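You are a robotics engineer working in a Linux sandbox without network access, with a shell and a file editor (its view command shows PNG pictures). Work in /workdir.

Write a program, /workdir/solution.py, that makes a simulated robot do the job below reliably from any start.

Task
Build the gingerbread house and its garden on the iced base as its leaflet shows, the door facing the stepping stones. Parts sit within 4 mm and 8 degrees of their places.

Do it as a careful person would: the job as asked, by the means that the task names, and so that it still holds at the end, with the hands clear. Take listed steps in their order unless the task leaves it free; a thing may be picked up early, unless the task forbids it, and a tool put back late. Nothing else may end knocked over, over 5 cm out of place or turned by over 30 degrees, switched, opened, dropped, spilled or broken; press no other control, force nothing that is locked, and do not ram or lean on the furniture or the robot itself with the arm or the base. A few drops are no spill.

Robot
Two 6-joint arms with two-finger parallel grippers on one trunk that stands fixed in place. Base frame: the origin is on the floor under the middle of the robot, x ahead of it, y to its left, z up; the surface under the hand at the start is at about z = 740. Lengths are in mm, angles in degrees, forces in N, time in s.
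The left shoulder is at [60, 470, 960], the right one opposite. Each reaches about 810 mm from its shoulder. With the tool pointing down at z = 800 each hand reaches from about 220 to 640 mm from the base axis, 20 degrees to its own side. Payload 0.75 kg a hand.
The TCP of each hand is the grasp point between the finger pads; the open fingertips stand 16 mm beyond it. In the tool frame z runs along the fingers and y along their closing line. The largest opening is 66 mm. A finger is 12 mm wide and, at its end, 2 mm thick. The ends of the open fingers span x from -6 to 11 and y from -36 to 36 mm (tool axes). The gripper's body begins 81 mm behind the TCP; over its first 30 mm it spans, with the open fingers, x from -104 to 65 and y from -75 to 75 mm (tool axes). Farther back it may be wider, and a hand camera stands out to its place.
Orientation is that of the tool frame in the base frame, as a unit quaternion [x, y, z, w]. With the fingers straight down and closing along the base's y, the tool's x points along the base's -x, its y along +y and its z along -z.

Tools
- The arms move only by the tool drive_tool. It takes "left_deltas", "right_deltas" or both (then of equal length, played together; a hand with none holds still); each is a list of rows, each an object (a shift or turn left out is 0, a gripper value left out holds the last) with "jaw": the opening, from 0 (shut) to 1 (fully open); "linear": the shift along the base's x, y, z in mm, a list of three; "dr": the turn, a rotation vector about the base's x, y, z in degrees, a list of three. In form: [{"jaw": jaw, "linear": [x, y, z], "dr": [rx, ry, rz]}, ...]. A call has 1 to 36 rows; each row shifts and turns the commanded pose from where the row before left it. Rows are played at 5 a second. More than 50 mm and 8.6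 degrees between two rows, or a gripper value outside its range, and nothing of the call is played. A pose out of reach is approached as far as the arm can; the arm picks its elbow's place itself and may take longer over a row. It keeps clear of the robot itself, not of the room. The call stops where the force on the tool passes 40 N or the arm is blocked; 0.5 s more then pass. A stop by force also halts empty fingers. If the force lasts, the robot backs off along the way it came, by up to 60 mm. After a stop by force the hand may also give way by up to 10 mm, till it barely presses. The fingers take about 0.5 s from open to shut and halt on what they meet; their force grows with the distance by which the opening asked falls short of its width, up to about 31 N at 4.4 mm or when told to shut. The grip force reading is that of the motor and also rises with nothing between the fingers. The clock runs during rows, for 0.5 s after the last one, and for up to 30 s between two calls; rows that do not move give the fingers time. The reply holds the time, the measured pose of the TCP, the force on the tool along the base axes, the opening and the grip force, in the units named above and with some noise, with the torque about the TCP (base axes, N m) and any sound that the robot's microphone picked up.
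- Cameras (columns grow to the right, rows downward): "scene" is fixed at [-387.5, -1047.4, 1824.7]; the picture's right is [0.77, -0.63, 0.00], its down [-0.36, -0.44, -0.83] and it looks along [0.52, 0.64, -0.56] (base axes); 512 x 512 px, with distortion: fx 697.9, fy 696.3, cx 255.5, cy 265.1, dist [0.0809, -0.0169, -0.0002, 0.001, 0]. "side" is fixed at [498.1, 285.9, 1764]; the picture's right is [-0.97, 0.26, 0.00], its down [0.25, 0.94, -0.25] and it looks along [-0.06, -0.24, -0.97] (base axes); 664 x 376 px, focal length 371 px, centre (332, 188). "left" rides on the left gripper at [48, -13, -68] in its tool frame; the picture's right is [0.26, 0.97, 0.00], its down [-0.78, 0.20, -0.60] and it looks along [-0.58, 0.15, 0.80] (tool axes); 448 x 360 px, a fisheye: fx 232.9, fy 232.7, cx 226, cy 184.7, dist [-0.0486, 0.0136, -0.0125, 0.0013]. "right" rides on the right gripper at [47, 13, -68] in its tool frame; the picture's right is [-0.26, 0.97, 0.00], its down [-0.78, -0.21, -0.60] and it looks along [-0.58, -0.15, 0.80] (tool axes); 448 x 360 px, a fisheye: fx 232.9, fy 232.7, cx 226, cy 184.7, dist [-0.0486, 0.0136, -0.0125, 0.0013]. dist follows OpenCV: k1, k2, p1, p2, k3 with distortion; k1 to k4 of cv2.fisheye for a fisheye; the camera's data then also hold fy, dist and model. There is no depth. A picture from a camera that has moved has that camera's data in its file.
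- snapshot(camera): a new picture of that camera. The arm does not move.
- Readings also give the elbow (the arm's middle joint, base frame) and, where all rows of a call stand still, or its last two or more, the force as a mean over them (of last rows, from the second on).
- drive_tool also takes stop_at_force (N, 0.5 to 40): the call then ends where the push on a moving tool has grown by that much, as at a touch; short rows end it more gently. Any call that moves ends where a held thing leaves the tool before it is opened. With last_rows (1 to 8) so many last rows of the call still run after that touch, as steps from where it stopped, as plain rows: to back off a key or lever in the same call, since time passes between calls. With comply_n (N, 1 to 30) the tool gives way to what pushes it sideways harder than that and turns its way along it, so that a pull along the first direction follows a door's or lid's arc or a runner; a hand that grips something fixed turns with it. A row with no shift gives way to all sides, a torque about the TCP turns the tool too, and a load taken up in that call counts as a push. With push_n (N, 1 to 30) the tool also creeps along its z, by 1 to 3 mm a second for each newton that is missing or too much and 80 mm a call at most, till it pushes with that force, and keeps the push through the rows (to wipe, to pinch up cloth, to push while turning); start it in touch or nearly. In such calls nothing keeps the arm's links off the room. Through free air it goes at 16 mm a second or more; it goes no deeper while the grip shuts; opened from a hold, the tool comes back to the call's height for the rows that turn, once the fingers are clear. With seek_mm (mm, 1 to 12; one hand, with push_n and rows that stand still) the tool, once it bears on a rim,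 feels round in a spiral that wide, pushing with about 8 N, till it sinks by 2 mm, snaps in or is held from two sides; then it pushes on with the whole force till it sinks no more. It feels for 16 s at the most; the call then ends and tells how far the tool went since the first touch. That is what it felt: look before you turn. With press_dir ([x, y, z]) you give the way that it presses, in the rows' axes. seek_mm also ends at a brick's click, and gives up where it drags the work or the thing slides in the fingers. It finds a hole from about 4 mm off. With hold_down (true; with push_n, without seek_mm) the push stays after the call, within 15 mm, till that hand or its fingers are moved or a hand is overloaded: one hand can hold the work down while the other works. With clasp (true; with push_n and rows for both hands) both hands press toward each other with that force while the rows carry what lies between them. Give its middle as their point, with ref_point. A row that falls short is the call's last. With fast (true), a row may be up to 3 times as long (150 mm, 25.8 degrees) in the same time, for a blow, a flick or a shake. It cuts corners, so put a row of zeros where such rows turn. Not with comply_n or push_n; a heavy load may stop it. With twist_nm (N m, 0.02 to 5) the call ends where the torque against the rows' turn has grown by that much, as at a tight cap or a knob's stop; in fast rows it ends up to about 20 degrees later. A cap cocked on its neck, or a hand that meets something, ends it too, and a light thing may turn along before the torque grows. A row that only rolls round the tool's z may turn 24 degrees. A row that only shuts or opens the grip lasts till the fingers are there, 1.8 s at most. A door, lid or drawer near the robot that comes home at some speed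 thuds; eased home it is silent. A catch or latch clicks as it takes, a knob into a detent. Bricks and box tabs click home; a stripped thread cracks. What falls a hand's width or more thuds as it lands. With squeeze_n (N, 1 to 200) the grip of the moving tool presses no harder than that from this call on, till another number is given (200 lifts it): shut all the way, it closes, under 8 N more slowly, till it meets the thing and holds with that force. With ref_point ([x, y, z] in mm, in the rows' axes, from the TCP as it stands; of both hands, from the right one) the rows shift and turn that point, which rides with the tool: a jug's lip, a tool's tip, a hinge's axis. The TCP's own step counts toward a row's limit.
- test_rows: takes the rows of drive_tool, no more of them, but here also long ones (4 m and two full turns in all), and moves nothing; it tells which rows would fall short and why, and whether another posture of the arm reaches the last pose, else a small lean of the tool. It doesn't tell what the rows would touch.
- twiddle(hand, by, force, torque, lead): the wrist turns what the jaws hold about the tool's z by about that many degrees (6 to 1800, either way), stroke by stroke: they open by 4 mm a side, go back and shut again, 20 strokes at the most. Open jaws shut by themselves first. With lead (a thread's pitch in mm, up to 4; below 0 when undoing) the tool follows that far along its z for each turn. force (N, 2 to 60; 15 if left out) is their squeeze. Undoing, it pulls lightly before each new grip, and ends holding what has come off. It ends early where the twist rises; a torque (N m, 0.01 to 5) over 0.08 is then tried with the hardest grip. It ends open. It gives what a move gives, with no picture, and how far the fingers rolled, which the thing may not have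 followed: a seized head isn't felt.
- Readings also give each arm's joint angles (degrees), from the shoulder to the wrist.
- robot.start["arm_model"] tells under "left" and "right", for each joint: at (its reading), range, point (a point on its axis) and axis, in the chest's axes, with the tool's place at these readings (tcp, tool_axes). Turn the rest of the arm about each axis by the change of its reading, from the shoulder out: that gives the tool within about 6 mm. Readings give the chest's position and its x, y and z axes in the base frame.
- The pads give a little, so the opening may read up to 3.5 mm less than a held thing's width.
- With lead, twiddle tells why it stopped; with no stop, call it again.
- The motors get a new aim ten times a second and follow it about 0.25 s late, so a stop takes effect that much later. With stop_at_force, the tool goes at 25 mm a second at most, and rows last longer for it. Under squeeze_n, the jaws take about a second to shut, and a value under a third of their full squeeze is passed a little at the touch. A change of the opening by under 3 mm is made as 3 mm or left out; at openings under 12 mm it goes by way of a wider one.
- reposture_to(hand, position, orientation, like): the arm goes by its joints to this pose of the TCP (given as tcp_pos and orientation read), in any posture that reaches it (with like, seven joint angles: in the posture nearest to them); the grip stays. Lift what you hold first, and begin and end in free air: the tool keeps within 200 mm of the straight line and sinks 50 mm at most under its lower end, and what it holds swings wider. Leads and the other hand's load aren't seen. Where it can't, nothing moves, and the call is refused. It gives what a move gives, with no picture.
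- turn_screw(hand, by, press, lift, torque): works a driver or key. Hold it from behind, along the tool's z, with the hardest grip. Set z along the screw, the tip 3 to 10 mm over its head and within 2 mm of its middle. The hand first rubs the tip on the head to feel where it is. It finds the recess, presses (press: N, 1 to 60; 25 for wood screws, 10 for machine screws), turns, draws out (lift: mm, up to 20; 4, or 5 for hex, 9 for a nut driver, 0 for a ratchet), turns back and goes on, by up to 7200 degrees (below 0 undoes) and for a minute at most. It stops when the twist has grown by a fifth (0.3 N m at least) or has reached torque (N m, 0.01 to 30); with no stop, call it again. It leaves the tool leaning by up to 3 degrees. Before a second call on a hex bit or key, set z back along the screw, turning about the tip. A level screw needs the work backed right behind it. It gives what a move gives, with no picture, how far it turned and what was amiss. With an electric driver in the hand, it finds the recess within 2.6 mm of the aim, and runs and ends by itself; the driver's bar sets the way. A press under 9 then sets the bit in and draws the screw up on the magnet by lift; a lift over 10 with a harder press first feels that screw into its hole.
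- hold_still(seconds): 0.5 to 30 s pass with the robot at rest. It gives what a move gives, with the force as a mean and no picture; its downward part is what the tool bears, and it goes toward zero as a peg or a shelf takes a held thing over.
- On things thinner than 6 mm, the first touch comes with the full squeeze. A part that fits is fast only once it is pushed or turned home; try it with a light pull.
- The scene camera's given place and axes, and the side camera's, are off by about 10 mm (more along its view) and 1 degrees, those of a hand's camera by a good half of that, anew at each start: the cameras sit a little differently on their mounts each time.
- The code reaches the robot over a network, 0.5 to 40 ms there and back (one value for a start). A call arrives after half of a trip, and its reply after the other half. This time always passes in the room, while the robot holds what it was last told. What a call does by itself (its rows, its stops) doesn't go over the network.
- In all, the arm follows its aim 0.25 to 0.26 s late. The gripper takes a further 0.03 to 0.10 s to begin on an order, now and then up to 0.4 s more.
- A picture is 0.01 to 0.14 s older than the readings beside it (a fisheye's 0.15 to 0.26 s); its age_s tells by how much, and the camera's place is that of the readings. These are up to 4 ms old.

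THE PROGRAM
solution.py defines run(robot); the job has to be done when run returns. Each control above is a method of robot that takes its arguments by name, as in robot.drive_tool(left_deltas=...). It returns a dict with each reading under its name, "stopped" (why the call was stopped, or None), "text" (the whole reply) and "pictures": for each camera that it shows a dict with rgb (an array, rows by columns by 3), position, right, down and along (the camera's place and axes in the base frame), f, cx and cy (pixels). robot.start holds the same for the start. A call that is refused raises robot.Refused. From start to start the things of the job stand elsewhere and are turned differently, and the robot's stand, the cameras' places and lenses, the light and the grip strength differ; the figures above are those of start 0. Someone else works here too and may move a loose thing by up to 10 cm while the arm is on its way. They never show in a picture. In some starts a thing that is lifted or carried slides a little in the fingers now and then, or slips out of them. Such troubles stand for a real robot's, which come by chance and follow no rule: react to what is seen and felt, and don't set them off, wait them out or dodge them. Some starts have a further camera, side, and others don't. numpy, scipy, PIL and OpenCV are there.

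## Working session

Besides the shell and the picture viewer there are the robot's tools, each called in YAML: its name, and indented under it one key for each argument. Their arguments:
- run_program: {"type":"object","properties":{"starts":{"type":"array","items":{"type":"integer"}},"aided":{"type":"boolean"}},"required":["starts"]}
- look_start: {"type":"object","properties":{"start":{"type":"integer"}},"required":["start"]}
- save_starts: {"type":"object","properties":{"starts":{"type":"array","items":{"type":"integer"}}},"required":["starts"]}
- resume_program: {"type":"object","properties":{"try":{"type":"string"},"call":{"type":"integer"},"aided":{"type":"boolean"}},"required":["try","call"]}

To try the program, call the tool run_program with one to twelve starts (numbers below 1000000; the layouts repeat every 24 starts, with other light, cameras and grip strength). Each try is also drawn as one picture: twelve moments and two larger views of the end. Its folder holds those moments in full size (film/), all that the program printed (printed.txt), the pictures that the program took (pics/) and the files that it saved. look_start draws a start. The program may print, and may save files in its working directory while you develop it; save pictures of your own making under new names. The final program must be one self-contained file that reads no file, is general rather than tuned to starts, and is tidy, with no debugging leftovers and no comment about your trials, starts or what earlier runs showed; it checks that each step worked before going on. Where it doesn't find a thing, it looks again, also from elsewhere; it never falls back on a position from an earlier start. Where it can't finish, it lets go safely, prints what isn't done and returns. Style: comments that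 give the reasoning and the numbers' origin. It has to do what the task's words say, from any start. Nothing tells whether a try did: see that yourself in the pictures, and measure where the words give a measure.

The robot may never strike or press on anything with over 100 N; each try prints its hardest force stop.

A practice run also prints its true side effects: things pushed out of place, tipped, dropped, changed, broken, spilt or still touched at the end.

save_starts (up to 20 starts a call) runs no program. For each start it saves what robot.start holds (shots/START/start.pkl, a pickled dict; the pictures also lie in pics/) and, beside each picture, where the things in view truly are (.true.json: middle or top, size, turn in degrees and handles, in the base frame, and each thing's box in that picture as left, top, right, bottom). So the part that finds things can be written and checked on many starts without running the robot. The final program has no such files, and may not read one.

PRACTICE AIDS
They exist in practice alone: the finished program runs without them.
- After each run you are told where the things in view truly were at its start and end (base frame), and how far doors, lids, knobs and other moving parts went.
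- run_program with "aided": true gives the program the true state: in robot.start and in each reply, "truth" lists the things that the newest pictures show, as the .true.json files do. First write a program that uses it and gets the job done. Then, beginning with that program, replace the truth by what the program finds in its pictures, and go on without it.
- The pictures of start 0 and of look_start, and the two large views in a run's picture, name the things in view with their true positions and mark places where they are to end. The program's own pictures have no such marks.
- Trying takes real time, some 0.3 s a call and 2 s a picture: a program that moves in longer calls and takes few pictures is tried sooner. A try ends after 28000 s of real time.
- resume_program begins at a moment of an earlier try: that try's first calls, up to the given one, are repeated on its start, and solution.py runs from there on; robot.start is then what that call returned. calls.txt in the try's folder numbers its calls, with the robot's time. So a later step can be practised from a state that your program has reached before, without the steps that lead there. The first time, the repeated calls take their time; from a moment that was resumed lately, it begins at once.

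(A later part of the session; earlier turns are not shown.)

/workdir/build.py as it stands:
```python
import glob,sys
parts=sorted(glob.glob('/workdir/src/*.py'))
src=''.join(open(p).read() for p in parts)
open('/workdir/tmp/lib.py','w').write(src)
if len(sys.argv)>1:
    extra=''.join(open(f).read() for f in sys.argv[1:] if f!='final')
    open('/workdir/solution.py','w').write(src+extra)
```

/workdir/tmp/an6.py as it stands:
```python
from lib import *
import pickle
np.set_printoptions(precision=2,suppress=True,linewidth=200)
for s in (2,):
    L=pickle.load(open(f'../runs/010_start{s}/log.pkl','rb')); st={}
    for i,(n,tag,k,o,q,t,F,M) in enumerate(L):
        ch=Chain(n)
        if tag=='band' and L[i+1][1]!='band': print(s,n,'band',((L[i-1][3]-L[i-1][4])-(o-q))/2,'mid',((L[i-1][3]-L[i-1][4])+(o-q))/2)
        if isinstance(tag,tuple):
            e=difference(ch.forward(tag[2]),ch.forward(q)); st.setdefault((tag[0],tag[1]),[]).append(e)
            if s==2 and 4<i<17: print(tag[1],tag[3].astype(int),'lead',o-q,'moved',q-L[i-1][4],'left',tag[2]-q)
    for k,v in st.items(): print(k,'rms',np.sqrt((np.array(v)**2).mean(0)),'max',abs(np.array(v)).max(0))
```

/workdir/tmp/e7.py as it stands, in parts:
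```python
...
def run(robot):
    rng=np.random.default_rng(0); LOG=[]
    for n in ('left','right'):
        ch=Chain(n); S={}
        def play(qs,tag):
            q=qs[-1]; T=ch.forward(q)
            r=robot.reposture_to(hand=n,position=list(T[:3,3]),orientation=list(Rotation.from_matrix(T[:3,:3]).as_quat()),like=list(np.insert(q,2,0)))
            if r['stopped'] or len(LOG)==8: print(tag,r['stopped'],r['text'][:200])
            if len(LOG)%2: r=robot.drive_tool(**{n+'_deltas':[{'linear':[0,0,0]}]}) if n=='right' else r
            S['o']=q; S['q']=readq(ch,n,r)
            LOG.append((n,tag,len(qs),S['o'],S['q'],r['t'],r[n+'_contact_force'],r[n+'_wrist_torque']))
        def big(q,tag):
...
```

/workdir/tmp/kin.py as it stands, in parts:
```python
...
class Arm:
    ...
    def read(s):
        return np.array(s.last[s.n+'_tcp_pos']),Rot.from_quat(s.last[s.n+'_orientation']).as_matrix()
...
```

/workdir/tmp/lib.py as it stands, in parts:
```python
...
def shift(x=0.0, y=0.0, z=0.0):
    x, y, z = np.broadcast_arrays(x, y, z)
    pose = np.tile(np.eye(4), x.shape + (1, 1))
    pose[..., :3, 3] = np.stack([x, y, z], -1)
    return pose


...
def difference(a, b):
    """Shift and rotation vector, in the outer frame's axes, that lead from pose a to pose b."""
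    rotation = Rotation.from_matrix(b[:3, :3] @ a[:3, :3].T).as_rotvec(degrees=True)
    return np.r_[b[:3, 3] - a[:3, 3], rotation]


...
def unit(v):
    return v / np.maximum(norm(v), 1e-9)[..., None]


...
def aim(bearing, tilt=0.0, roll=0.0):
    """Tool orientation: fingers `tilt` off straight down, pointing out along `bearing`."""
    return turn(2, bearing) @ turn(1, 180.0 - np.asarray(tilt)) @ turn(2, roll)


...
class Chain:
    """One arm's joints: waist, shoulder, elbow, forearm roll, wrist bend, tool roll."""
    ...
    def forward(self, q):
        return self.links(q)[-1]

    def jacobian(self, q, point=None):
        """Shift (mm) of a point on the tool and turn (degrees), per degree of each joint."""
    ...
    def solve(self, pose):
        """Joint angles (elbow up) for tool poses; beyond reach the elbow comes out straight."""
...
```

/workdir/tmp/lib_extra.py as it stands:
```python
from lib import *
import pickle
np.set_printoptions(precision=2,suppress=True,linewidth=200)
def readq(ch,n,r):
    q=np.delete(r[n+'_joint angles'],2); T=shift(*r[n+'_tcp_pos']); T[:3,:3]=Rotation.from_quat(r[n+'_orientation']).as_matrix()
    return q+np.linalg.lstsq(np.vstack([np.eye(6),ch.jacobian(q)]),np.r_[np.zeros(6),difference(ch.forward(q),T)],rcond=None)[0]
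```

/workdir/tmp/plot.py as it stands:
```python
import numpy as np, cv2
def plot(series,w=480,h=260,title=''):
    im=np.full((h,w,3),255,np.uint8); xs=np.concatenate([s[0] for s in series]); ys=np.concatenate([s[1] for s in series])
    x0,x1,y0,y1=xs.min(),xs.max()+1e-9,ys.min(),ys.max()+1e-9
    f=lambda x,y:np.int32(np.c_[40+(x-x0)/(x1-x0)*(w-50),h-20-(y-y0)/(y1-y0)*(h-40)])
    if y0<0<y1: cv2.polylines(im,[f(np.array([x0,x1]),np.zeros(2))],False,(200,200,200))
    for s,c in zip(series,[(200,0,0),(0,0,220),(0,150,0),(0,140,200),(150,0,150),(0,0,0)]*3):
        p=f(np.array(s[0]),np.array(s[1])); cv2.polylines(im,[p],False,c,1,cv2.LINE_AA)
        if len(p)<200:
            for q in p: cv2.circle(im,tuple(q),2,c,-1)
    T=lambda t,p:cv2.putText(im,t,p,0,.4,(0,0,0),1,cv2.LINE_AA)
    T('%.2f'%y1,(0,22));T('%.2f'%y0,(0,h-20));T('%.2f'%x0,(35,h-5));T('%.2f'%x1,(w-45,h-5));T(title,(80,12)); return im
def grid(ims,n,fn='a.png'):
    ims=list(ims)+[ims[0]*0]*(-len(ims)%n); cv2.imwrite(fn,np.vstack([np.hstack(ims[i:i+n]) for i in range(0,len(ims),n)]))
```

run_program:
  starts: [2]

```text
start 2: the program crashed; ended at 1 s after 2 calls; force stops 0; side effects: none; picture: runs/010_start2/film.png
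truly, at the start (base frame, mm): iced base middle [472.0, 41.0, 749.0], turned 86.0 degrees; side wall middle [464.0, 318.0, 775.0], turned -89.0 degrees; footed tree half middle [382.0, 362.0, 779.0], turned -89.0 degrees; pointed tree half middle [383.0, 272.0, 782.0], turned -89.0 degrees; side wall middle [505.0, 319.0, 775.0], turned -89.0 degrees; footed tree half middle [424.0, 273.0, 779.0], turned -89.0 degrees; pointed tree half middle [423.0, 363.0, 782.0], turned -89.0 degrees; door gable middle [587.0, 320.0, 791.0], turned -89.0 degrees; window gable middle [546.0, 319.0, 791.0], turned -89.0 degrees; chocolate fence middle [340.0, 382.0, 764.0], turned -89.0 degrees; chocolate fence middle [341.0, 316.0, 764.0], turned -89.0 degrees; chocolate fence middle [342.0, 250.0, 764.0], turned -89.0 degrees; lollipop middle [747.0, -249.0, 747.0], turned -103.0 degrees; roof panel middle [555.0, -223.0, 755.0], turned -10.0 degrees; lollipop middle [632.0, -54.0, 747.0], turned -4.0 degrees; roof panel middle [658.0, -200.0, 755.0], turned 0.0 degrees
truly, at the end (base frame, mm): iced base middle [472.0, 41.0, 749.0], turned 86.0 degrees; side wall middle [464.0, 318.0, 775.0], turned -89.0 degrees; footed tree half middle [382.0, 362.0, 779.0], turned -89.0 degrees; pointed tree half middle [383.0, 272.0, 782.0], turned -89.0 degrees; side wall middle [505.0, 319.0, 775.0], turned -89.0 degrees; footed tree half middle [424.0, 273.0, 779.0], turned -89.0 degrees; pointed tree half middle [423.0, 363.0, 782.0], turned -89.0 degrees; door gable middle [587.0, 320.0, 791.0], turned -89.0 degrees; window gable middle [546.0, 319.0, 791.0], turned -89.0 degrees; chocolate fence middle [340.0, 382.0, 764.0], turned -89.0 degrees; chocolate fence middle [341.0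, 316.0, 764.0], turned -89.0 degrees; chocolate fence middle [342.0, 250.0, 764.0], turned -89.0 degrees; lollipop middle [747.0, -249.0, 747.0], turned -103.0 degrees; roof panel middle [555.0, -223.0, 755.0], turned -10.0 degrees; lollipop middle [632.0, -54.0, 747.0], turned -4.0 degrees; roof panel middle [658.0, -200.0, 755.0], turned 0.0 degrees
Traceback (most recent call last):
  File "solution.py", line 340, in run
    q0=ch.solve(T); big(q0,'go')
                    ~~~^^^^^^^^^
  File "solution.py", line 336, in big
    k=int(abs(q-S['o']).max()/3.5)+1; play([S['o']+(q-S['o'])*f for f in np.arange(1,k+1)/k]+[q],tag)
                                      ~~~~^^^^^^^^^^^^^^^^^^^^^^^^^^^^^^^^^^^^^^^^^^^^^^^^^^^^^^^^^^^
  File "solution.py", line 330, in play
    r=robot.reposture_to(hand=n,position=list(T[:3,3]),orientation=list(Rotation.from_matrix(T[:3,:3]).as_quat()),like=list(np.insert(q,2,0)))
Refused: it found no way there; nothing moved
```

```bash
cd /workdir/tmp; python3 an6.py; sed -n '8,14p' ../runs/010_start2/calls.txt
```

```text
Traceback (most recent call last):
  File "/workdir/tmp/an6.py", line 5, in <module>
    L=pickle.load(open(f'../runs/010_start{s}/log.pkl','rb')); st={}
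                  ~~~~^^^^^^^^^^^^^^^^^^^^^^^^^^^^^^^^^^^^^^
FileNotFoundError: [Errno 2] No such file or directory: '../runs/010_start2/log.pkl'
```

```bash
cd /workdir; python3 - <<'E'
s=open('tmp/e7.py').read()
s=s.replace("    for n in ('left','right'):\n","""    for n in ('right','left'):
        ch=Chain(n); T=shift(300,-300*ch.sign,1000)@aim(35*ch.sign)
        robot.reposture_to(hand=n,position=list(T[:3,3]),orientation=list(Rotation.from_matrix(T[:3,:3]).as_quat()),like=list(np.insert(ch.solve(T),2,0)))
    for n in ('left','right'):
""",1)
open('tmp/e7.py','w').write(s)
E
python3 build.py tmp/e7.py; sed -i "s/010_/011_/" tmp/an6.py
```

```text
(no output)
```

run_program:
  starts: [2]

```text
start 2: the program ran to its end; ended at 175 s after 227 calls; force stops 0; side effects: none; picture: runs/011_start2/film.png
truly, at the start (base frame, mm): iced base middle [472.0, 41.0, 749.0], turned 86.0 degrees; side wall middle [464.0, 318.0, 775.0], turned -89.0 degrees; footed tree half middle [382.0, 362.0, 779.0], turned -89.0 degrees; pointed tree half middle [383.0, 272.0, 782.0], turned -89.0 degrees; side wall middle [505.0, 319.0, 775.0], turned -89.0 degrees; footed tree half middle [424.0, 273.0, 779.0], turned -89.0 degrees; pointed tree half middle [423.0, 363.0, 782.0], turned -89.0 degrees; door gable middle [587.0, 320.0, 791.0], turned -89.0 degrees; window gable middle [546.0, 319.0, 791.0], turned -89.0 degrees; chocolate fence middle [340.0, 382.0, 764.0], turned -89.0 degrees; chocolate fence middle [341.0, 316.0, 764.0], turned -89.0 degrees; chocolate fence middle [342.0, 250.0, 764.0], turned -89.0 degrees; lollipop middle [747.0, -249.0, 747.0], turned -103.0 degrees; roof panel middle [555.0, -223.0, 755.0], turned -10.0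 degrees; lollipop middle [632.0, -54.0, 747.0], turned -4.0 degrees; roof panel middle [658.0, -200.0, 755.0], turned 0.0 degrees
truly, at the end (base frame, mm): iced base middle [472.0, 41.0, 749.0], turned 86.0 degrees; side wall middle [464.0, 318.0, 775.0], turned -89.0 degrees; footed tree half middle [382.0, 362.0, 779.0], turned -89.0 degrees; pointed tree half middle [383.0, 272.0, 782.0], turned -89.0 degrees; side wall middle [505.0, 319.0, 775.0], turned -89.0 degrees; footed tree half middle [424.0, 273.0, 779.0], turned -89.0 degrees; pointed tree half middle [423.0, 363.0, 782.0], turned -89.0 degrees; door gable middle [587.0, 320.0, 791.0], turned -89.0 degrees; window gable middle [546.0, 319.0, 791.0], turned -89.0 degrees; chocolate fence middle [340.0, 382.0, 764.0], turned -89.0 degrees; chocolate fence middle [341.0, 316.0, 764.0], turned -89.0 degrees; chocolate fence middle [342.0, 250.0, 764.0], turned -89.0 degrees; lollipop middle [747.0, -249.0, 747.0], turned -103.0 degrees; roof panel middle [555.0, -223.0, 755.0], turned -10.0 degrees; lollipop middle [632.0, -54.0, 747.0], turned -4.0 degrees; roof panel middle [658.0, -200.0, 755.0], turned 0.0 degrees
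('step', 0, array([ 53.43939391,  35.76251445,  69.55730173,  -2.85334336,
        52.89306282, -26.08325659]), array([-1.,  1.,  1.,  1., -1., -1.])) None t: 11.7
left_tcp_pos: [416.2, 2.0, 903.0]
left_orientation: [0.634, 0.749, -0.023, 0.19]
left_contact_force: [0.6, -0.8, 2.4]
left_wrist_torque: [0.17, 0.05, -0.04]
left_finger_gap: 66.1
left_grip_for
```

```bash
cd /workdir/tmp; python3 an6.py; sed -n '8,14p' ../runs/011_start2/calls.txt
```

```text
2 left band [-0.13  0.91  0.39  0.34  0.27  0.15] mid [-0.02 -1.14 -0.59  0.11  0.01 -0.19]
0 [ 0 -1 -1  0  0  1] lead [-0.03 -2.07 -0.69  0.26  0.04  0.06] moved [-0.    0.   -0.32 -0.12 -0.02  0.17] left [-0.01 -0.02  0.29  0.15  0.03  0.1 ]
1 [ 0 -1  1  1  0  1] lead [-0.02 -2.08 -0.4   0.15  0.16  0.28] moved [-0.01 -0.01  0.7   0.45 -0.12 -0.15] left [ 0.01 -0.01 -0.41 -0.3   0.15  0.25]
2 [ 0  0 -1 -1  1  1] lead [-0.02 -1.14 -0.67 -0.18 -0.21  0.15] moved [-0.   -0.03 -0.8  -0.55  0.64  0.3 ] left [ 0.01  0.02  0.4   0.25 -0.49 -0.05]
0 [-1  1  1  1 -1 -1] lead [-0.01 -0.43  0.07  0.62 -0.37 -0.64] moved [ 0.    0.29  0.33  0.4  -0.92 -0.26] left [-0.11 -0.18  0.07  0.21  0.22 -0.51]
1 [-1 -1  1  1  1 -1] lead [-0.08 -2.35 -0.07  0.46 -0.09 -0.32] moved [-0.01 -0.04  0.19  0.31  0.4  -0.68] left [-0.11 -0.15 -0.12 -0.1  -0.18  0.17]
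2 [-1 -1 -1 -1 -1  1] lead [-0.17 -2.28 -0.67  0.04 -0.51  0.1 ] moved [ 0.01 -0.17 -0.27 -0.31 -0.24 -0.  ] left [-0.12  0.03  0.15  0.22  0.06  0.17]
0 [-1  1  0  1  1  1] lead [-0.12 -0.26 -0.23  0.44  0.03 -0.14] moved [-0.09 -0.05 -0.08  0.43  0.07  0.63] left [ 0.02  0.19  0.09 -0.2   0.02 -0.19]
1 [ 1  1  1 -1  0 -1] lead [-0.07 -0.41 -0.09 -0.14 -0.21  0.13] moved [-0.29  0.29  0.26 -0.23 -0.01 -0.69] left [ 0.3  -0.09 -0.16  0.03  0.03  0.51]
2 [ 1 -1 -1  1  0  1] lead [ 0.12 -2.31 -0.68  0.06 -0.15  0.35] moved [ 0.02  0.   -0.32  0.49 -0.07  0.43] left [ 0.28 -0.09  0.15 -0.46  0.09  0.08]
0 [ 1 -1  1 -1 -1 -1] lead [ 0.13 -2.2  -0.11 -0.18 -0.22 -0.  ] moved [-0.01 -0.49  1.11 -0.56 -0.5  -0.12] left [ 0.1   0.08 -0.17  0.29  0.29 -0.03]
1 [ 1  1 -1  1  1  0] lead [ 0.14 -0.28 -0.97  0.2   0.19  0.13] moved [ 0.05 -0.03 -0.05  0.5   0.32 -0.01] left [ 0.04  0.11 -0.12 -0.21 -0.04 -0.02]
2 [ 1  1 -1 -1 -1  0] lead [ 0.17 -0.41 -0.71 -0.4  -0.44  0.22] moved [ 0.    0.21 -0.35 -0.22  0.07 -0.09] left [ 0.04 -0.09  0.22  0.01 -0.1   0.07]
2 left band [0.18 0.62 0.33 0.18 0.36 0.16] mid [ 0.02 -0.62 -0.4   0.02  0.04  0.03]
2 right band [-0.15  0.83  0.43  0.33  0.3  -0.08] mid [ 0.   -1.17 -0.5  -0.06  0.02  0.01]
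2 right band [0.08 0.44 0.52 0.16 0.14 0.17] mid [-0.02 -0.69 -0.32  0.14 -0.04 -0.05]
('step', 0) rms [1.73 1.41 0.96 0.25 0.28 0.25] max [4.39 3.91 2.58 0.51 0.77 0.7 ]
('step', 1) rms [1.34 1.04 1.1  0.2  0.26 0.21] max [3.78 2.53 2.73 0.45 0.59 0.55]
('step', 2) rms [1.11 0.84 0.99 0.22 0.27 0.17] max [3.28 2.08 2.68 0.53 0.5  0.44]
('up', 0) rms [1.1  0.74 0.61 0.26 0.33 0.22] max [2.01 1.47 1.16 0.47 0.56 0.53]
('pre', 0) rms [1.63 1.29 0.81 0.19 0.31 0.19] max [4.19 3.21 1.86 0.38 0.6  0.45]
('down', 0) rms [1.18 0.94 0.59 0.17 0.21 0.21] max [2.29 1.69 0.95 0.33 0.33 0.39]
8 8.8 s reposture_to
9 9.5 s reposture_to
10 10.3 s reposture_to
11 11.0 s reposture_to
12 11.7 s reposture_to
13 12.5 s reposture_to
14 13.2 s reposture_to
```

```bash
cd /workdir; cat > tmp/e8.py <<'E'

import pickle
def readq(ch,n,r):
    q=np.delete(r[n+'_joint angles'],2); T=shift(*r[n+'_tcp_pos']); T[:3,:3]=Rotation.from_quat(r[n+'_orientation']).as_matrix()
    return q+np.linalg.lstsq(np.vstack([np.eye(6),ch.jacobian(q)]),np.r_[np.zeros(6),difference(ch.forward(q),T)],rcond=None)[0]
def run(robot):
    rng=np.random.default_rng(0); LOG=[]; CH={n:Chain(n) for n in('left','right')}; S={}
    Q0={'left':CH['left'].solve(shift(420,200,930)@aim(-40,20,30)),'right':CH['right'].solve(shift(400,-200,930)@aim(40,0,-60))}
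    for n in ('right','left'):
        ch=CH[n]
        for T in (shift(300,-300*ch.sign,1000)@aim(35*ch.sign),):
            robot.reposture_to(hand=n,position=list(T[:3,3]),orientation=list(Rotation.from_matrix(T[:3,:3]).as_quat()),like=list(np.insert(ch.solve(T),2,0)))
    for n in CH:
        T=CH[n].forward(Q0[n]); S[n]=T
        robot.reposture_to(hand=n,position=list(T[:3,3]),orientation=list(Rotation.from_matrix(T[:3,:3]).as_quat()),like=list(np.insert(Q0[n],2,0)))
    def play(dqs,tag):
        kw={}
        for n,ch in CH.items():
            rows=[]
            for dq in dqs:
                T1=ch.forward(Q0[n]+dq); d=difference(S[n],T1); S[n]=T1; rows.append({'linear':list(d[:3]),'dr':list(d[3:])})
            kw[n+'_deltas']=rows
        r=robot.drive_tool(**kw)
        LOG.append((tag,np.array(dqs[-1]),{n:readq(CH[n],n,r)-Q0[n] for n in CH},r['t'],r['stopped']))
    tg=rng.uniform(-.5,.5,(5,6))
    for rep in range(4):
        for k in range(5):
            a=tg[k]-2.2-(rng.uniform(0,.8,6) if rep>1 else 0); play([a,a],'away')
            play([tg[k]+(a-tg[k])*f**2 for f in np.linspace(1,0,14)],('rep',rep,k))
    for j,st in ((5,.06),(0,.03),(4,.06),(2,.06)):
        dq=np.zeros(6); play([dq+2.,dq+1,dq,dq-.5,dq-.2,dq],'away')
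        for i in range(45): dq=dq.copy(); dq[j]+=st; play([dq],('sweep',j))
    pickle.dump(LOG,open('log.pkl','wb'))
E
python3 build.py tmp/e8.py; cat > tmp/an8.py <<'E'
from lib_extra import *
import plot
L=pickle.load(open('../runs/012_start2/log.pkl','rb')); print(set(l[4] for l in L)); ims=[]
for n in('left','right'):
    for k in range(5): print(n,k,*[l[1]-l[2][n] for l in L if l[0][0]=='rep' and l[0][2]==k])
    for j in (5,0,4,2):
        o=[l for l in L if l[0]==('sweep',j)]; Q=np.array([l[2][n] for l in o]); x=np.array([l[1][j] for l in o])
        ims.append(plot.plot([(x,Q[:,k]-Q[0,k]) for k in range(6)],450,330,n+' q%d'%(j+1)))
plot.grid(ims,4)
E
```

```text
(no output)
```

run_program:
  starts: [2]

```text
start 2: the program crashed; ended at 19 s after 11 calls; force stops 0; side effects: none; picture: runs/012_start2/film.png
truly, at the start (base frame, mm): iced base middle [472.0, 41.0, 749.0], turned 86.0 degrees; side wall middle [464.0, 318.0, 775.0], turned -89.0 degrees; footed tree half middle [382.0, 362.0, 779.0], turned -89.0 degrees; pointed tree half middle [383.0, 272.0, 782.0], turned -89.0 degrees; side wall middle [505.0, 319.0, 775.0], turned -89.0 degrees; footed tree half middle [424.0, 273.0, 779.0], turned -89.0 degrees; pointed tree half middle [423.0, 363.0, 782.0], turned -89.0 degrees; door gable middle [587.0, 320.0, 791.0], turned -89.0 degrees; window gable middle [546.0, 319.0, 791.0], turned -89.0 degrees; chocolate fence middle [340.0, 382.0, 764.0], turned -89.0 degrees; chocolate fence middle [341.0, 316.0, 764.0], turned -89.0 degrees; chocolate fence middle [342.0, 250.0, 764.0], turned -89.0 degrees; lollipop middle [747.0, -249.0, 747.0], turned -103.0 degrees; roof panel middle [555.0, -223.0, 755.0], turned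 -10.0 degrees; lollipop middle [632.0, -54.0, 747.0], turned -4.0 degrees; roof panel middle [658.0, -200.0, 755.0], turned 0.0 degrees
truly, at the end (base frame, mm): iced base middle [472.0, 41.0, 749.0], turned 86.0 degrees; side wall middle [464.0, 318.0, 775.0], turned -89.0 degrees; footed tree half middle [382.0, 362.0, 779.0], turned -89.0 degrees; pointed tree half middle [383.0, 272.0, 782.0], turned -89.0 degrees; side wall middle [505.0, 319.0, 775.0], turned -89.0 degrees; footed tree half middle [424.0, 273.0, 779.0], turned -89.0 degrees; pointed tree half middle [423.0, 363.0, 782.0], turned -89.0 degrees; door gable middle [587.0, 320.0, 791.0], turned -89.0 degrees; window gable middle [546.0, 319.0, 791.0], turned -89.0 degrees; chocolate fence middle [340.0, 382.0, 764.0], turned -89.0 degrees; chocolate fence middle [341.0, 316.0, 764.0], turned -89.0 degrees; chocolate fence middle [342.0, 250.0, 764.0], turned -89.0 degrees; lollipop middle [747.0, -249.0, 747.0], turned -103.0 degrees; roof panel middle [555.0, -223.0, 755.0], turned -10.0 degrees; lollipop middle [632.0, -54.0, 747.0], turned -4.0 degrees; roof panel middle [658.0, -200.0, 755.0], turned 0.0 degrees
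Traceback (most recent call last):
  File "solution.py", line 346, in run
    a=tg[k]-2.2-(rng.uniform(0,.8,6) if rep>1 else 0); play([a,a],'away')
                                                       ~~~~^^^^^^^^^^^^^^
  File "solution.py", line 341, in play
    r=robot.drive_tool(**kw)
Refused: row 1 steps farther than a row can; nothing moved
```

```bash
cd /workdir/tmp; python3 an8.py
```

```text
Traceback (most recent call last):
  File "/workdir/tmp/an8.py", line 3, in <module>
    L=pickle.load(open('../runs/012_start2/log.pkl','rb')); print(set(l[4] for l in L)); ims=[]
                  ~~~~^^^^^^^^^^^^^^^^^^^^^^^^^^^^^^^^^^^
FileNotFoundError: [Errno 2] No such file or directory: '../runs/012_start2/log.pkl'
```

View /workdir/tmp/a.png

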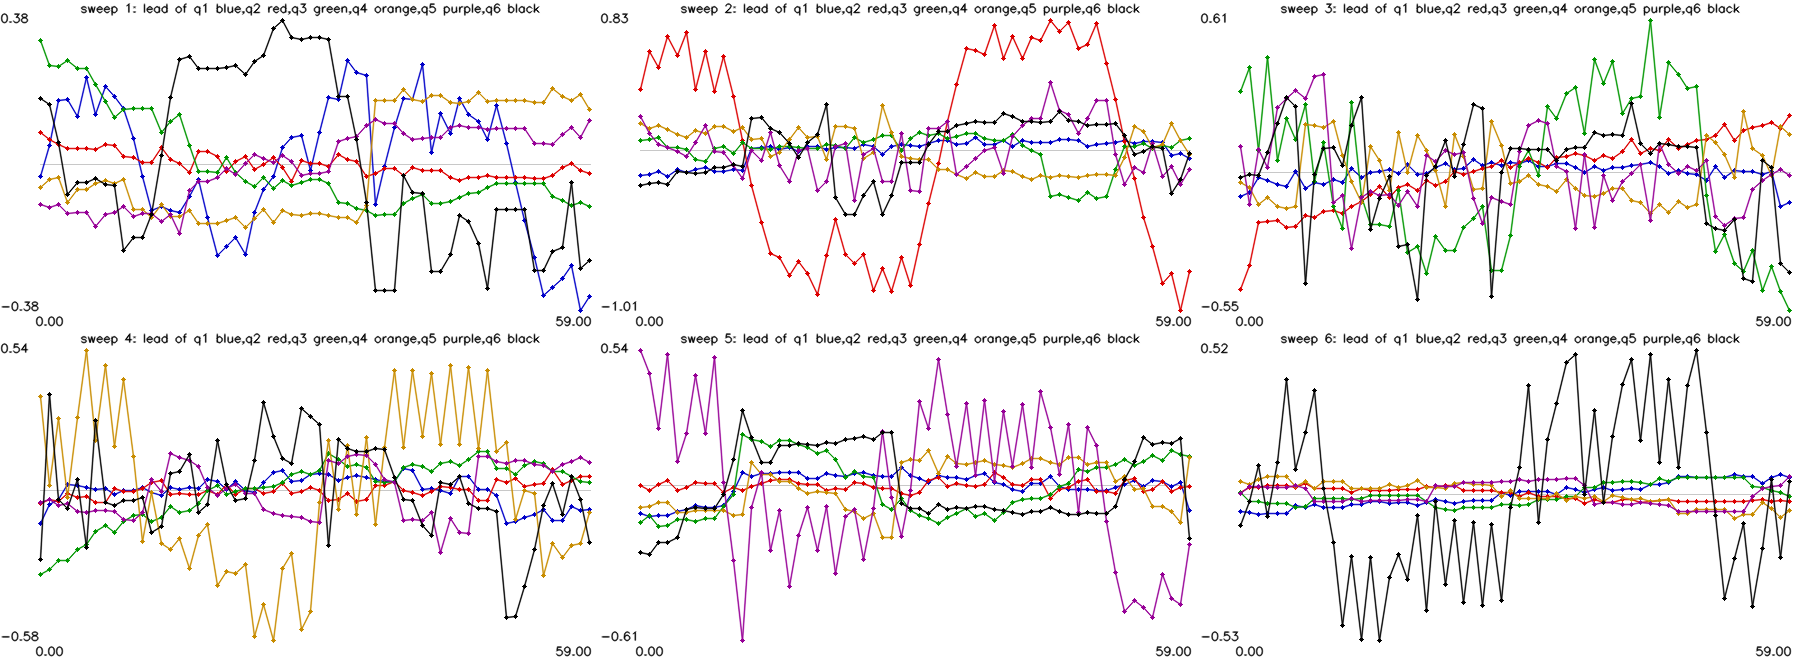

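```bash
cd /workdir; sed -i "s/play(\[a,a\],'away')/play([a*.3,a*.7,a,a],'away')/; s/play(\[dq+2.,dq+1,dq,dq-.5,dq-.2,dq\]/play([dq,dq+1,dq,dq-1,dq-.4,dq]/" tmp/e8.py; python3 build.py tmp/e8.py; sed -i 's/012_/013_/' tmp/an8.py
```

```text
(no output)
```

run_program:
  starts: [2]

```text
start 2: the program ran to its end; ended at 234 s after 228 calls; force stops 0; side effects: none; picture: runs/013_start2/film.png
truly, at the start (base frame, mm): iced base middle [472.0, 41.0, 749.0], turned 86.0 degrees; side wall middle [464.0, 318.0, 775.0], turned -89.0 degrees; footed tree half middle [382.0, 362.0, 779.0], turned -89.0 degrees; pointed tree half middle [383.0, 272.0, 782.0], turned -89.0 degrees; side wall middle [505.0, 319.0, 775.0], turned -89.0 degrees; footed tree half middle [424.0, 273.0, 779.0], turned -89.0 degrees; pointed tree half middle [423.0, 363.0, 782.0], turned -89.0 degrees; door gable middle [587.0, 320.0, 791.0], turned -89.0 degrees; window gable middle [546.0, 319.0, 791.0], turned -89.0 degrees; chocolate fence middle [340.0, 382.0, 764.0], turned -89.0 degrees; chocolate fence middle [341.0, 316.0, 764.0], turned -89.0 degrees; chocolate fence middle [342.0, 250.0, 764.0], turned -89.0 degrees; lollipop middle [747.0, -249.0, 747.0], turned -103.0 degrees; roof panel middle [555.0, -223.0, 755.0], turned -10.0 degrees; lollipop middle [632.0, -54.0, 747.0], turned -4.0 degrees; roof panel middle [658.0, -200.0, 755.0], turned 0.0 degrees
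truly, at the end (base frame, mm): iced base middle [472.0, 41.0, 749.0], turned 86.0 degrees; side wall middle [464.0, 318.0, 775.0], turned -89.0 degrees; footed tree half middle [382.0, 362.0, 779.0], turned -89.0 degrees; pointed tree half middle [383.0, 272.0, 782.0], turned -89.0 degrees; side wall middle [505.0, 319.0, 775.0], turned -89.0 degrees; footed tree half middle [424.0, 273.0, 779.0], turned -89.0 degrees; pointed tree half middle [423.0, 363.0, 782.0], turned -89.0 degrees; door gable middle [587.0, 320.0, 791.0], turned -89.0 degrees; window gable middle [546.0, 319.0, 791.0], turned -89.0 degrees; chocolate fence middle [340.0, 382.0, 764.0], turned -89.0 degrees; chocolate fence middle [341.0, 316.0, 764.0], turned -89.0 degrees; chocolate fence middle [342.0, 250.0, 764.0], turned -89.0 degrees; lollipop middle [747.0, -249.0, 747.0], turned -103.0 degrees; roof panel middle [555.0, -223.0, 755.0], turned -10.0 degrees; lollipop middle [632.0, -54.0, 747.0], turned -4.0 degrees; roof panel middle [658.0, -200.0, 755.0], turned 0.0 degrees
```

```bash
cd /workdir/tmp; rm a.png; python3 an8.py
```

```text
{None}
left 0 [ 0.14 -0.2  -0.25  0.01  0.22  0.18] [ 0.13 -0.25 -0.37  0.16  0.4   0.14] [ 0.19 -0.4  -0.47 -0.12  0.23  0.26] [ 0.19 -0.25 -0.48  0.04  0.55  0.12]
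left 1 [ 0.02 -0.27 -0.26  0.01  0.32 -0.01] [-0.03 -0.17 -0.62  0.1   0.3   0.04] [ 0.21 -0.34 -0.37 -0.31  0.49  0.57] [ 0.1  -0.35 -0.39 -0.09  0.23  0.29]
left 2 [ 0.07 -0.35 -0.09  0.1   0.04  0.09] [ 0.15 -0.16 -0.47  0.03  0.35  0.2 ] [ 0.26 -0.5  -0.4  -0.22  0.18  0.55] [ 0.05 -0.35 -0.08 -0.05  0.24  0.4 ]
left 3 [ 0.01 -0.3  -0.29  0.27  0.35 -0.1 ] [ 0.   -0.3  -0.39  0.34  0.46 -0.31] [-0.03 -0.38 -0.4   0.23  0.49  0.07] [-0.   -0.21 -0.23 -0.    0.25  0.07]
left 4 [ 0.09 -0.31 -0.2   0.09  0.19  0.31] [ 0.18 -0.47 -0.35 -0.01  0.14  0.29] [ 0.34 -0.5  -0.31 -0.12  0.15  0.38] [ 0.21 -0.41 -0.24 -0.14  0.39  0.31]
right 0 [ 0.14 -0.13 -0.3   0.11  0.41  0.19] [ 0.16 -0.18 -0.42 -0.    0.43  0.39] [ 0.26 -0.1  -0.34 -0.    0.3   0.5 ] [ 0.21 -0.1  -0.5   0.21  0.36  0.38]
right 1 [ 0.13 -0.27 -0.12  0.12  0.11 -0.06] [ 0.3  -0.26 -0.18 -0.01 -0.    0.55] [ 0.33 -0.14 -0.34  0.1   0.42  0.55] [ 0.26 -0.07 -0.18  0.05  0.43  0.61]
right 2 [ 0.12 -0.14 -0.38  0.2   0.24 -0.03] [ 0.31 -0.35 -0.03 -0.14  0.17  0.26] [ 0.19 -0.13 -0.18  0.24  0.17  0.27] [ 0.23  0.24 -0.48  0.07  0.37  0.31]
right 3 [ 0.11 -0.27 -0.06  0.12 -0.06  0.11] [ 0.14  0.02 -0.78  0.19  0.57  0.16] [ 0.24 -0.07 -0.27 -0.03  0.29  0.61] [ 0.22 -0.08 -0.38  0.08  0.26  0.58]
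right 4 [ 0.34 -0.3  -0.05 -0.03  0.15  0.46] [ 0.23 -0.14 -0.18  0.17 -0.01  0.51] [ 0.27 -0.22 -0.53 -0.14  0.14  0.37] [ 0.25  0.08 -0.53 -0.02  0.34  0.69]
```

View /workdir/tmp/a.png

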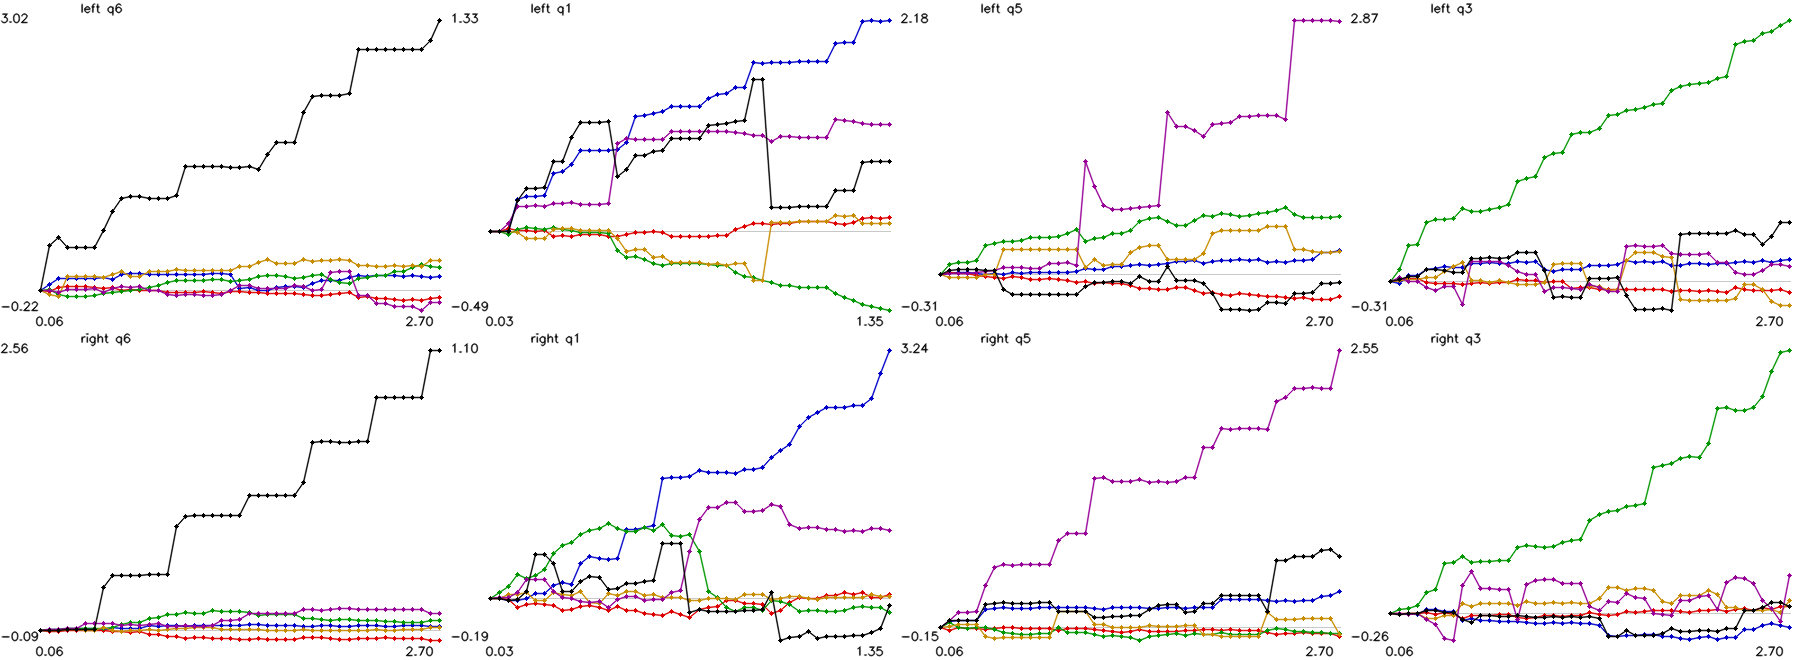

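```bash
cd /workdir/tmp; cat > an9.py <<'E'
from lib_extra import *
import warnings; warnings.simplefilter('ignore')
D={}
L=pickle.load(open('../runs/011_start2/log.pkl','rb')); D['011L']=[(l[0],l[3],l[4],l[4]-p[4]) for p,l in zip(L,L[1:]) if l[0]==p[0]=='left' and l[1] not in('go','band')]
D['011R']=[(l[0],l[3],l[4],l[4]-p[4]) for p,l in zip(L,L[1:]) if l[0]==p[0]=='right' and l[1] not in('go','band')]
L=pickle.load(open('../runs/009_start2/log.pkl','rb')); D['009']=[(l[0],l[3],l[4],l[4]-p[4]) for p,l in zip(L,L[1:]) if l[0]==p[0] and l[1] not in('go','band')]
CH={n:Chain(n) for n in('left','right')}
Q0={'left':CH['left'].solve(shift(420,200,930)@aim(-40,20,30)),'right':CH['right'].solve(shift(400,-200,930)@aim(40,0,-60))}
L=pickle.load(open('../runs/013_start2/log.pkl','rb')); D['013']=[(n,Q0[n]+l[1],Q0[n]+l[2][n],l[2][n]-p[2][n]) for n in CH for p,l in zip(L,L[1:]) if l[0]!='away']
rd=lambda v,s:np.round(v/s)*s
H={'none':lambda r:r}
for s in(.005,.01): H['quat%g'%s]=lambda r,s=s:Rotation.from_quat(rd(r.as_quat(),s))
for s in(.5,.573,1):
    H['rotvec%g'%s]=lambda r,s=s:Rotation.from_rotvec(rd(r.as_rotvec(degrees=True),s),degrees=True)
    for o in('xyz','XYZ','zyz','zxz','yxz'): H[o+'%g'%s]=lambda r,s=s,o=o:Rotation.from_euler(o,rd(r.as_euler(o,degrees=True),s),degrees=True)
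H['mat']=lambda r:Rotation.from_matrix(rd(r.as_matrix(),.01))
def ax(r,a,b):
    M=rd(r.as_matrix(),.01); u=unit(M[:,a]); v=unit(M[:,b]-u*(u@M[:,b])); o=np.zeros((3,3)); o[:,a]=u; o[:,b]=v; c=3-a-b; o[:,c]=np.cross(o[:,(c+1)%3],o[:,(c+2)%3]); return Rotation.from_matrix(o)
H['zx']=lambda r:ax(r,2,0); H['zy']=lambda r:ax(r,2,1)
res=[]
for name,h in H.items():
    row=[]
    for k,d in D.items():
        ld=[];mv=[]
        for n,o,q,m in d:
            T=CH[n].forward(o); T[:3,:3]=h(Rotation.from_matrix(T[:3,:3])).as_matrix(); ld.append(CH[n].solve(T)-q); mv.append(m)
        ld=np.array(ld);mv=np.array(mv)
        row.append(np.mean([ld[mv[:,j]*s>.15,j].std() for j in(3,4,5) for s in(1,-1)]))
    res.append((np.mean(row),name,np.array(row)))
for r in sorted(res,key=lambda r:r[0])[:5]: print(r)
E
python3 an9.py
```

```text
(np.float64(0.21730685176359898), 'none', array([0.19, 0.18, 0.23, 0.27]))
(np.float64(0.27601622605687093), 'zyz0.5', array([0.25, 0.26, 0.3 , 0.3 ]))
(np.float64(0.2760162260568713), 'zxz0.5', array([0.25, 0.26, 0.3 , 0.3 ]))
(np.float64(0.2767296245045605), 'rotvec0.5', array([0.26, 0.24, 0.28, 0.32]))
(np.float64(0.2796851575150235), 'mat', array([0.25, 0.23, 0.29, 0.34]))
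```

```bash
cd /workdir/tmp; cat > an6d.py <<'E'
from lib_extra import *
import plot
q0,out=pickle.load(open('../runs/006_start0/log.pkl','rb')); ims=[]
for n in('right','left'):
  ch=Chain(n)
  for j in (5,3,4):
    o=[x for x in out if x[0]==j]; Q=np.array([readq(ch,n,x[2]) for x in o]); C=np.array([q0[n]+x[1] for x in o])
    tau=np.array([-(np.degrees(ch.jacobian(q)[:3]).T@x[2][n+'_contact_force']/1000+ch.jacobian(q)[3:].T@x[2][n+'_wrist_torque']) for q,x in zip(Q,o)])
    i=np.arange(len(o)); k=[0,0,0,4,2,6][j]
    ims.append(plot.plot([(i,(C-Q)[:,j]),(i,(tau[:,j]-tau[:,j].mean())*k),(i[1:],np.diff(Q[:,j]))],600,330,n+' q%d lead blue, torque x%d red, move green'%(j+1,k)))
plot.grid(ims,3)
E
python3 an6d.py
```

```text
(no output)
```

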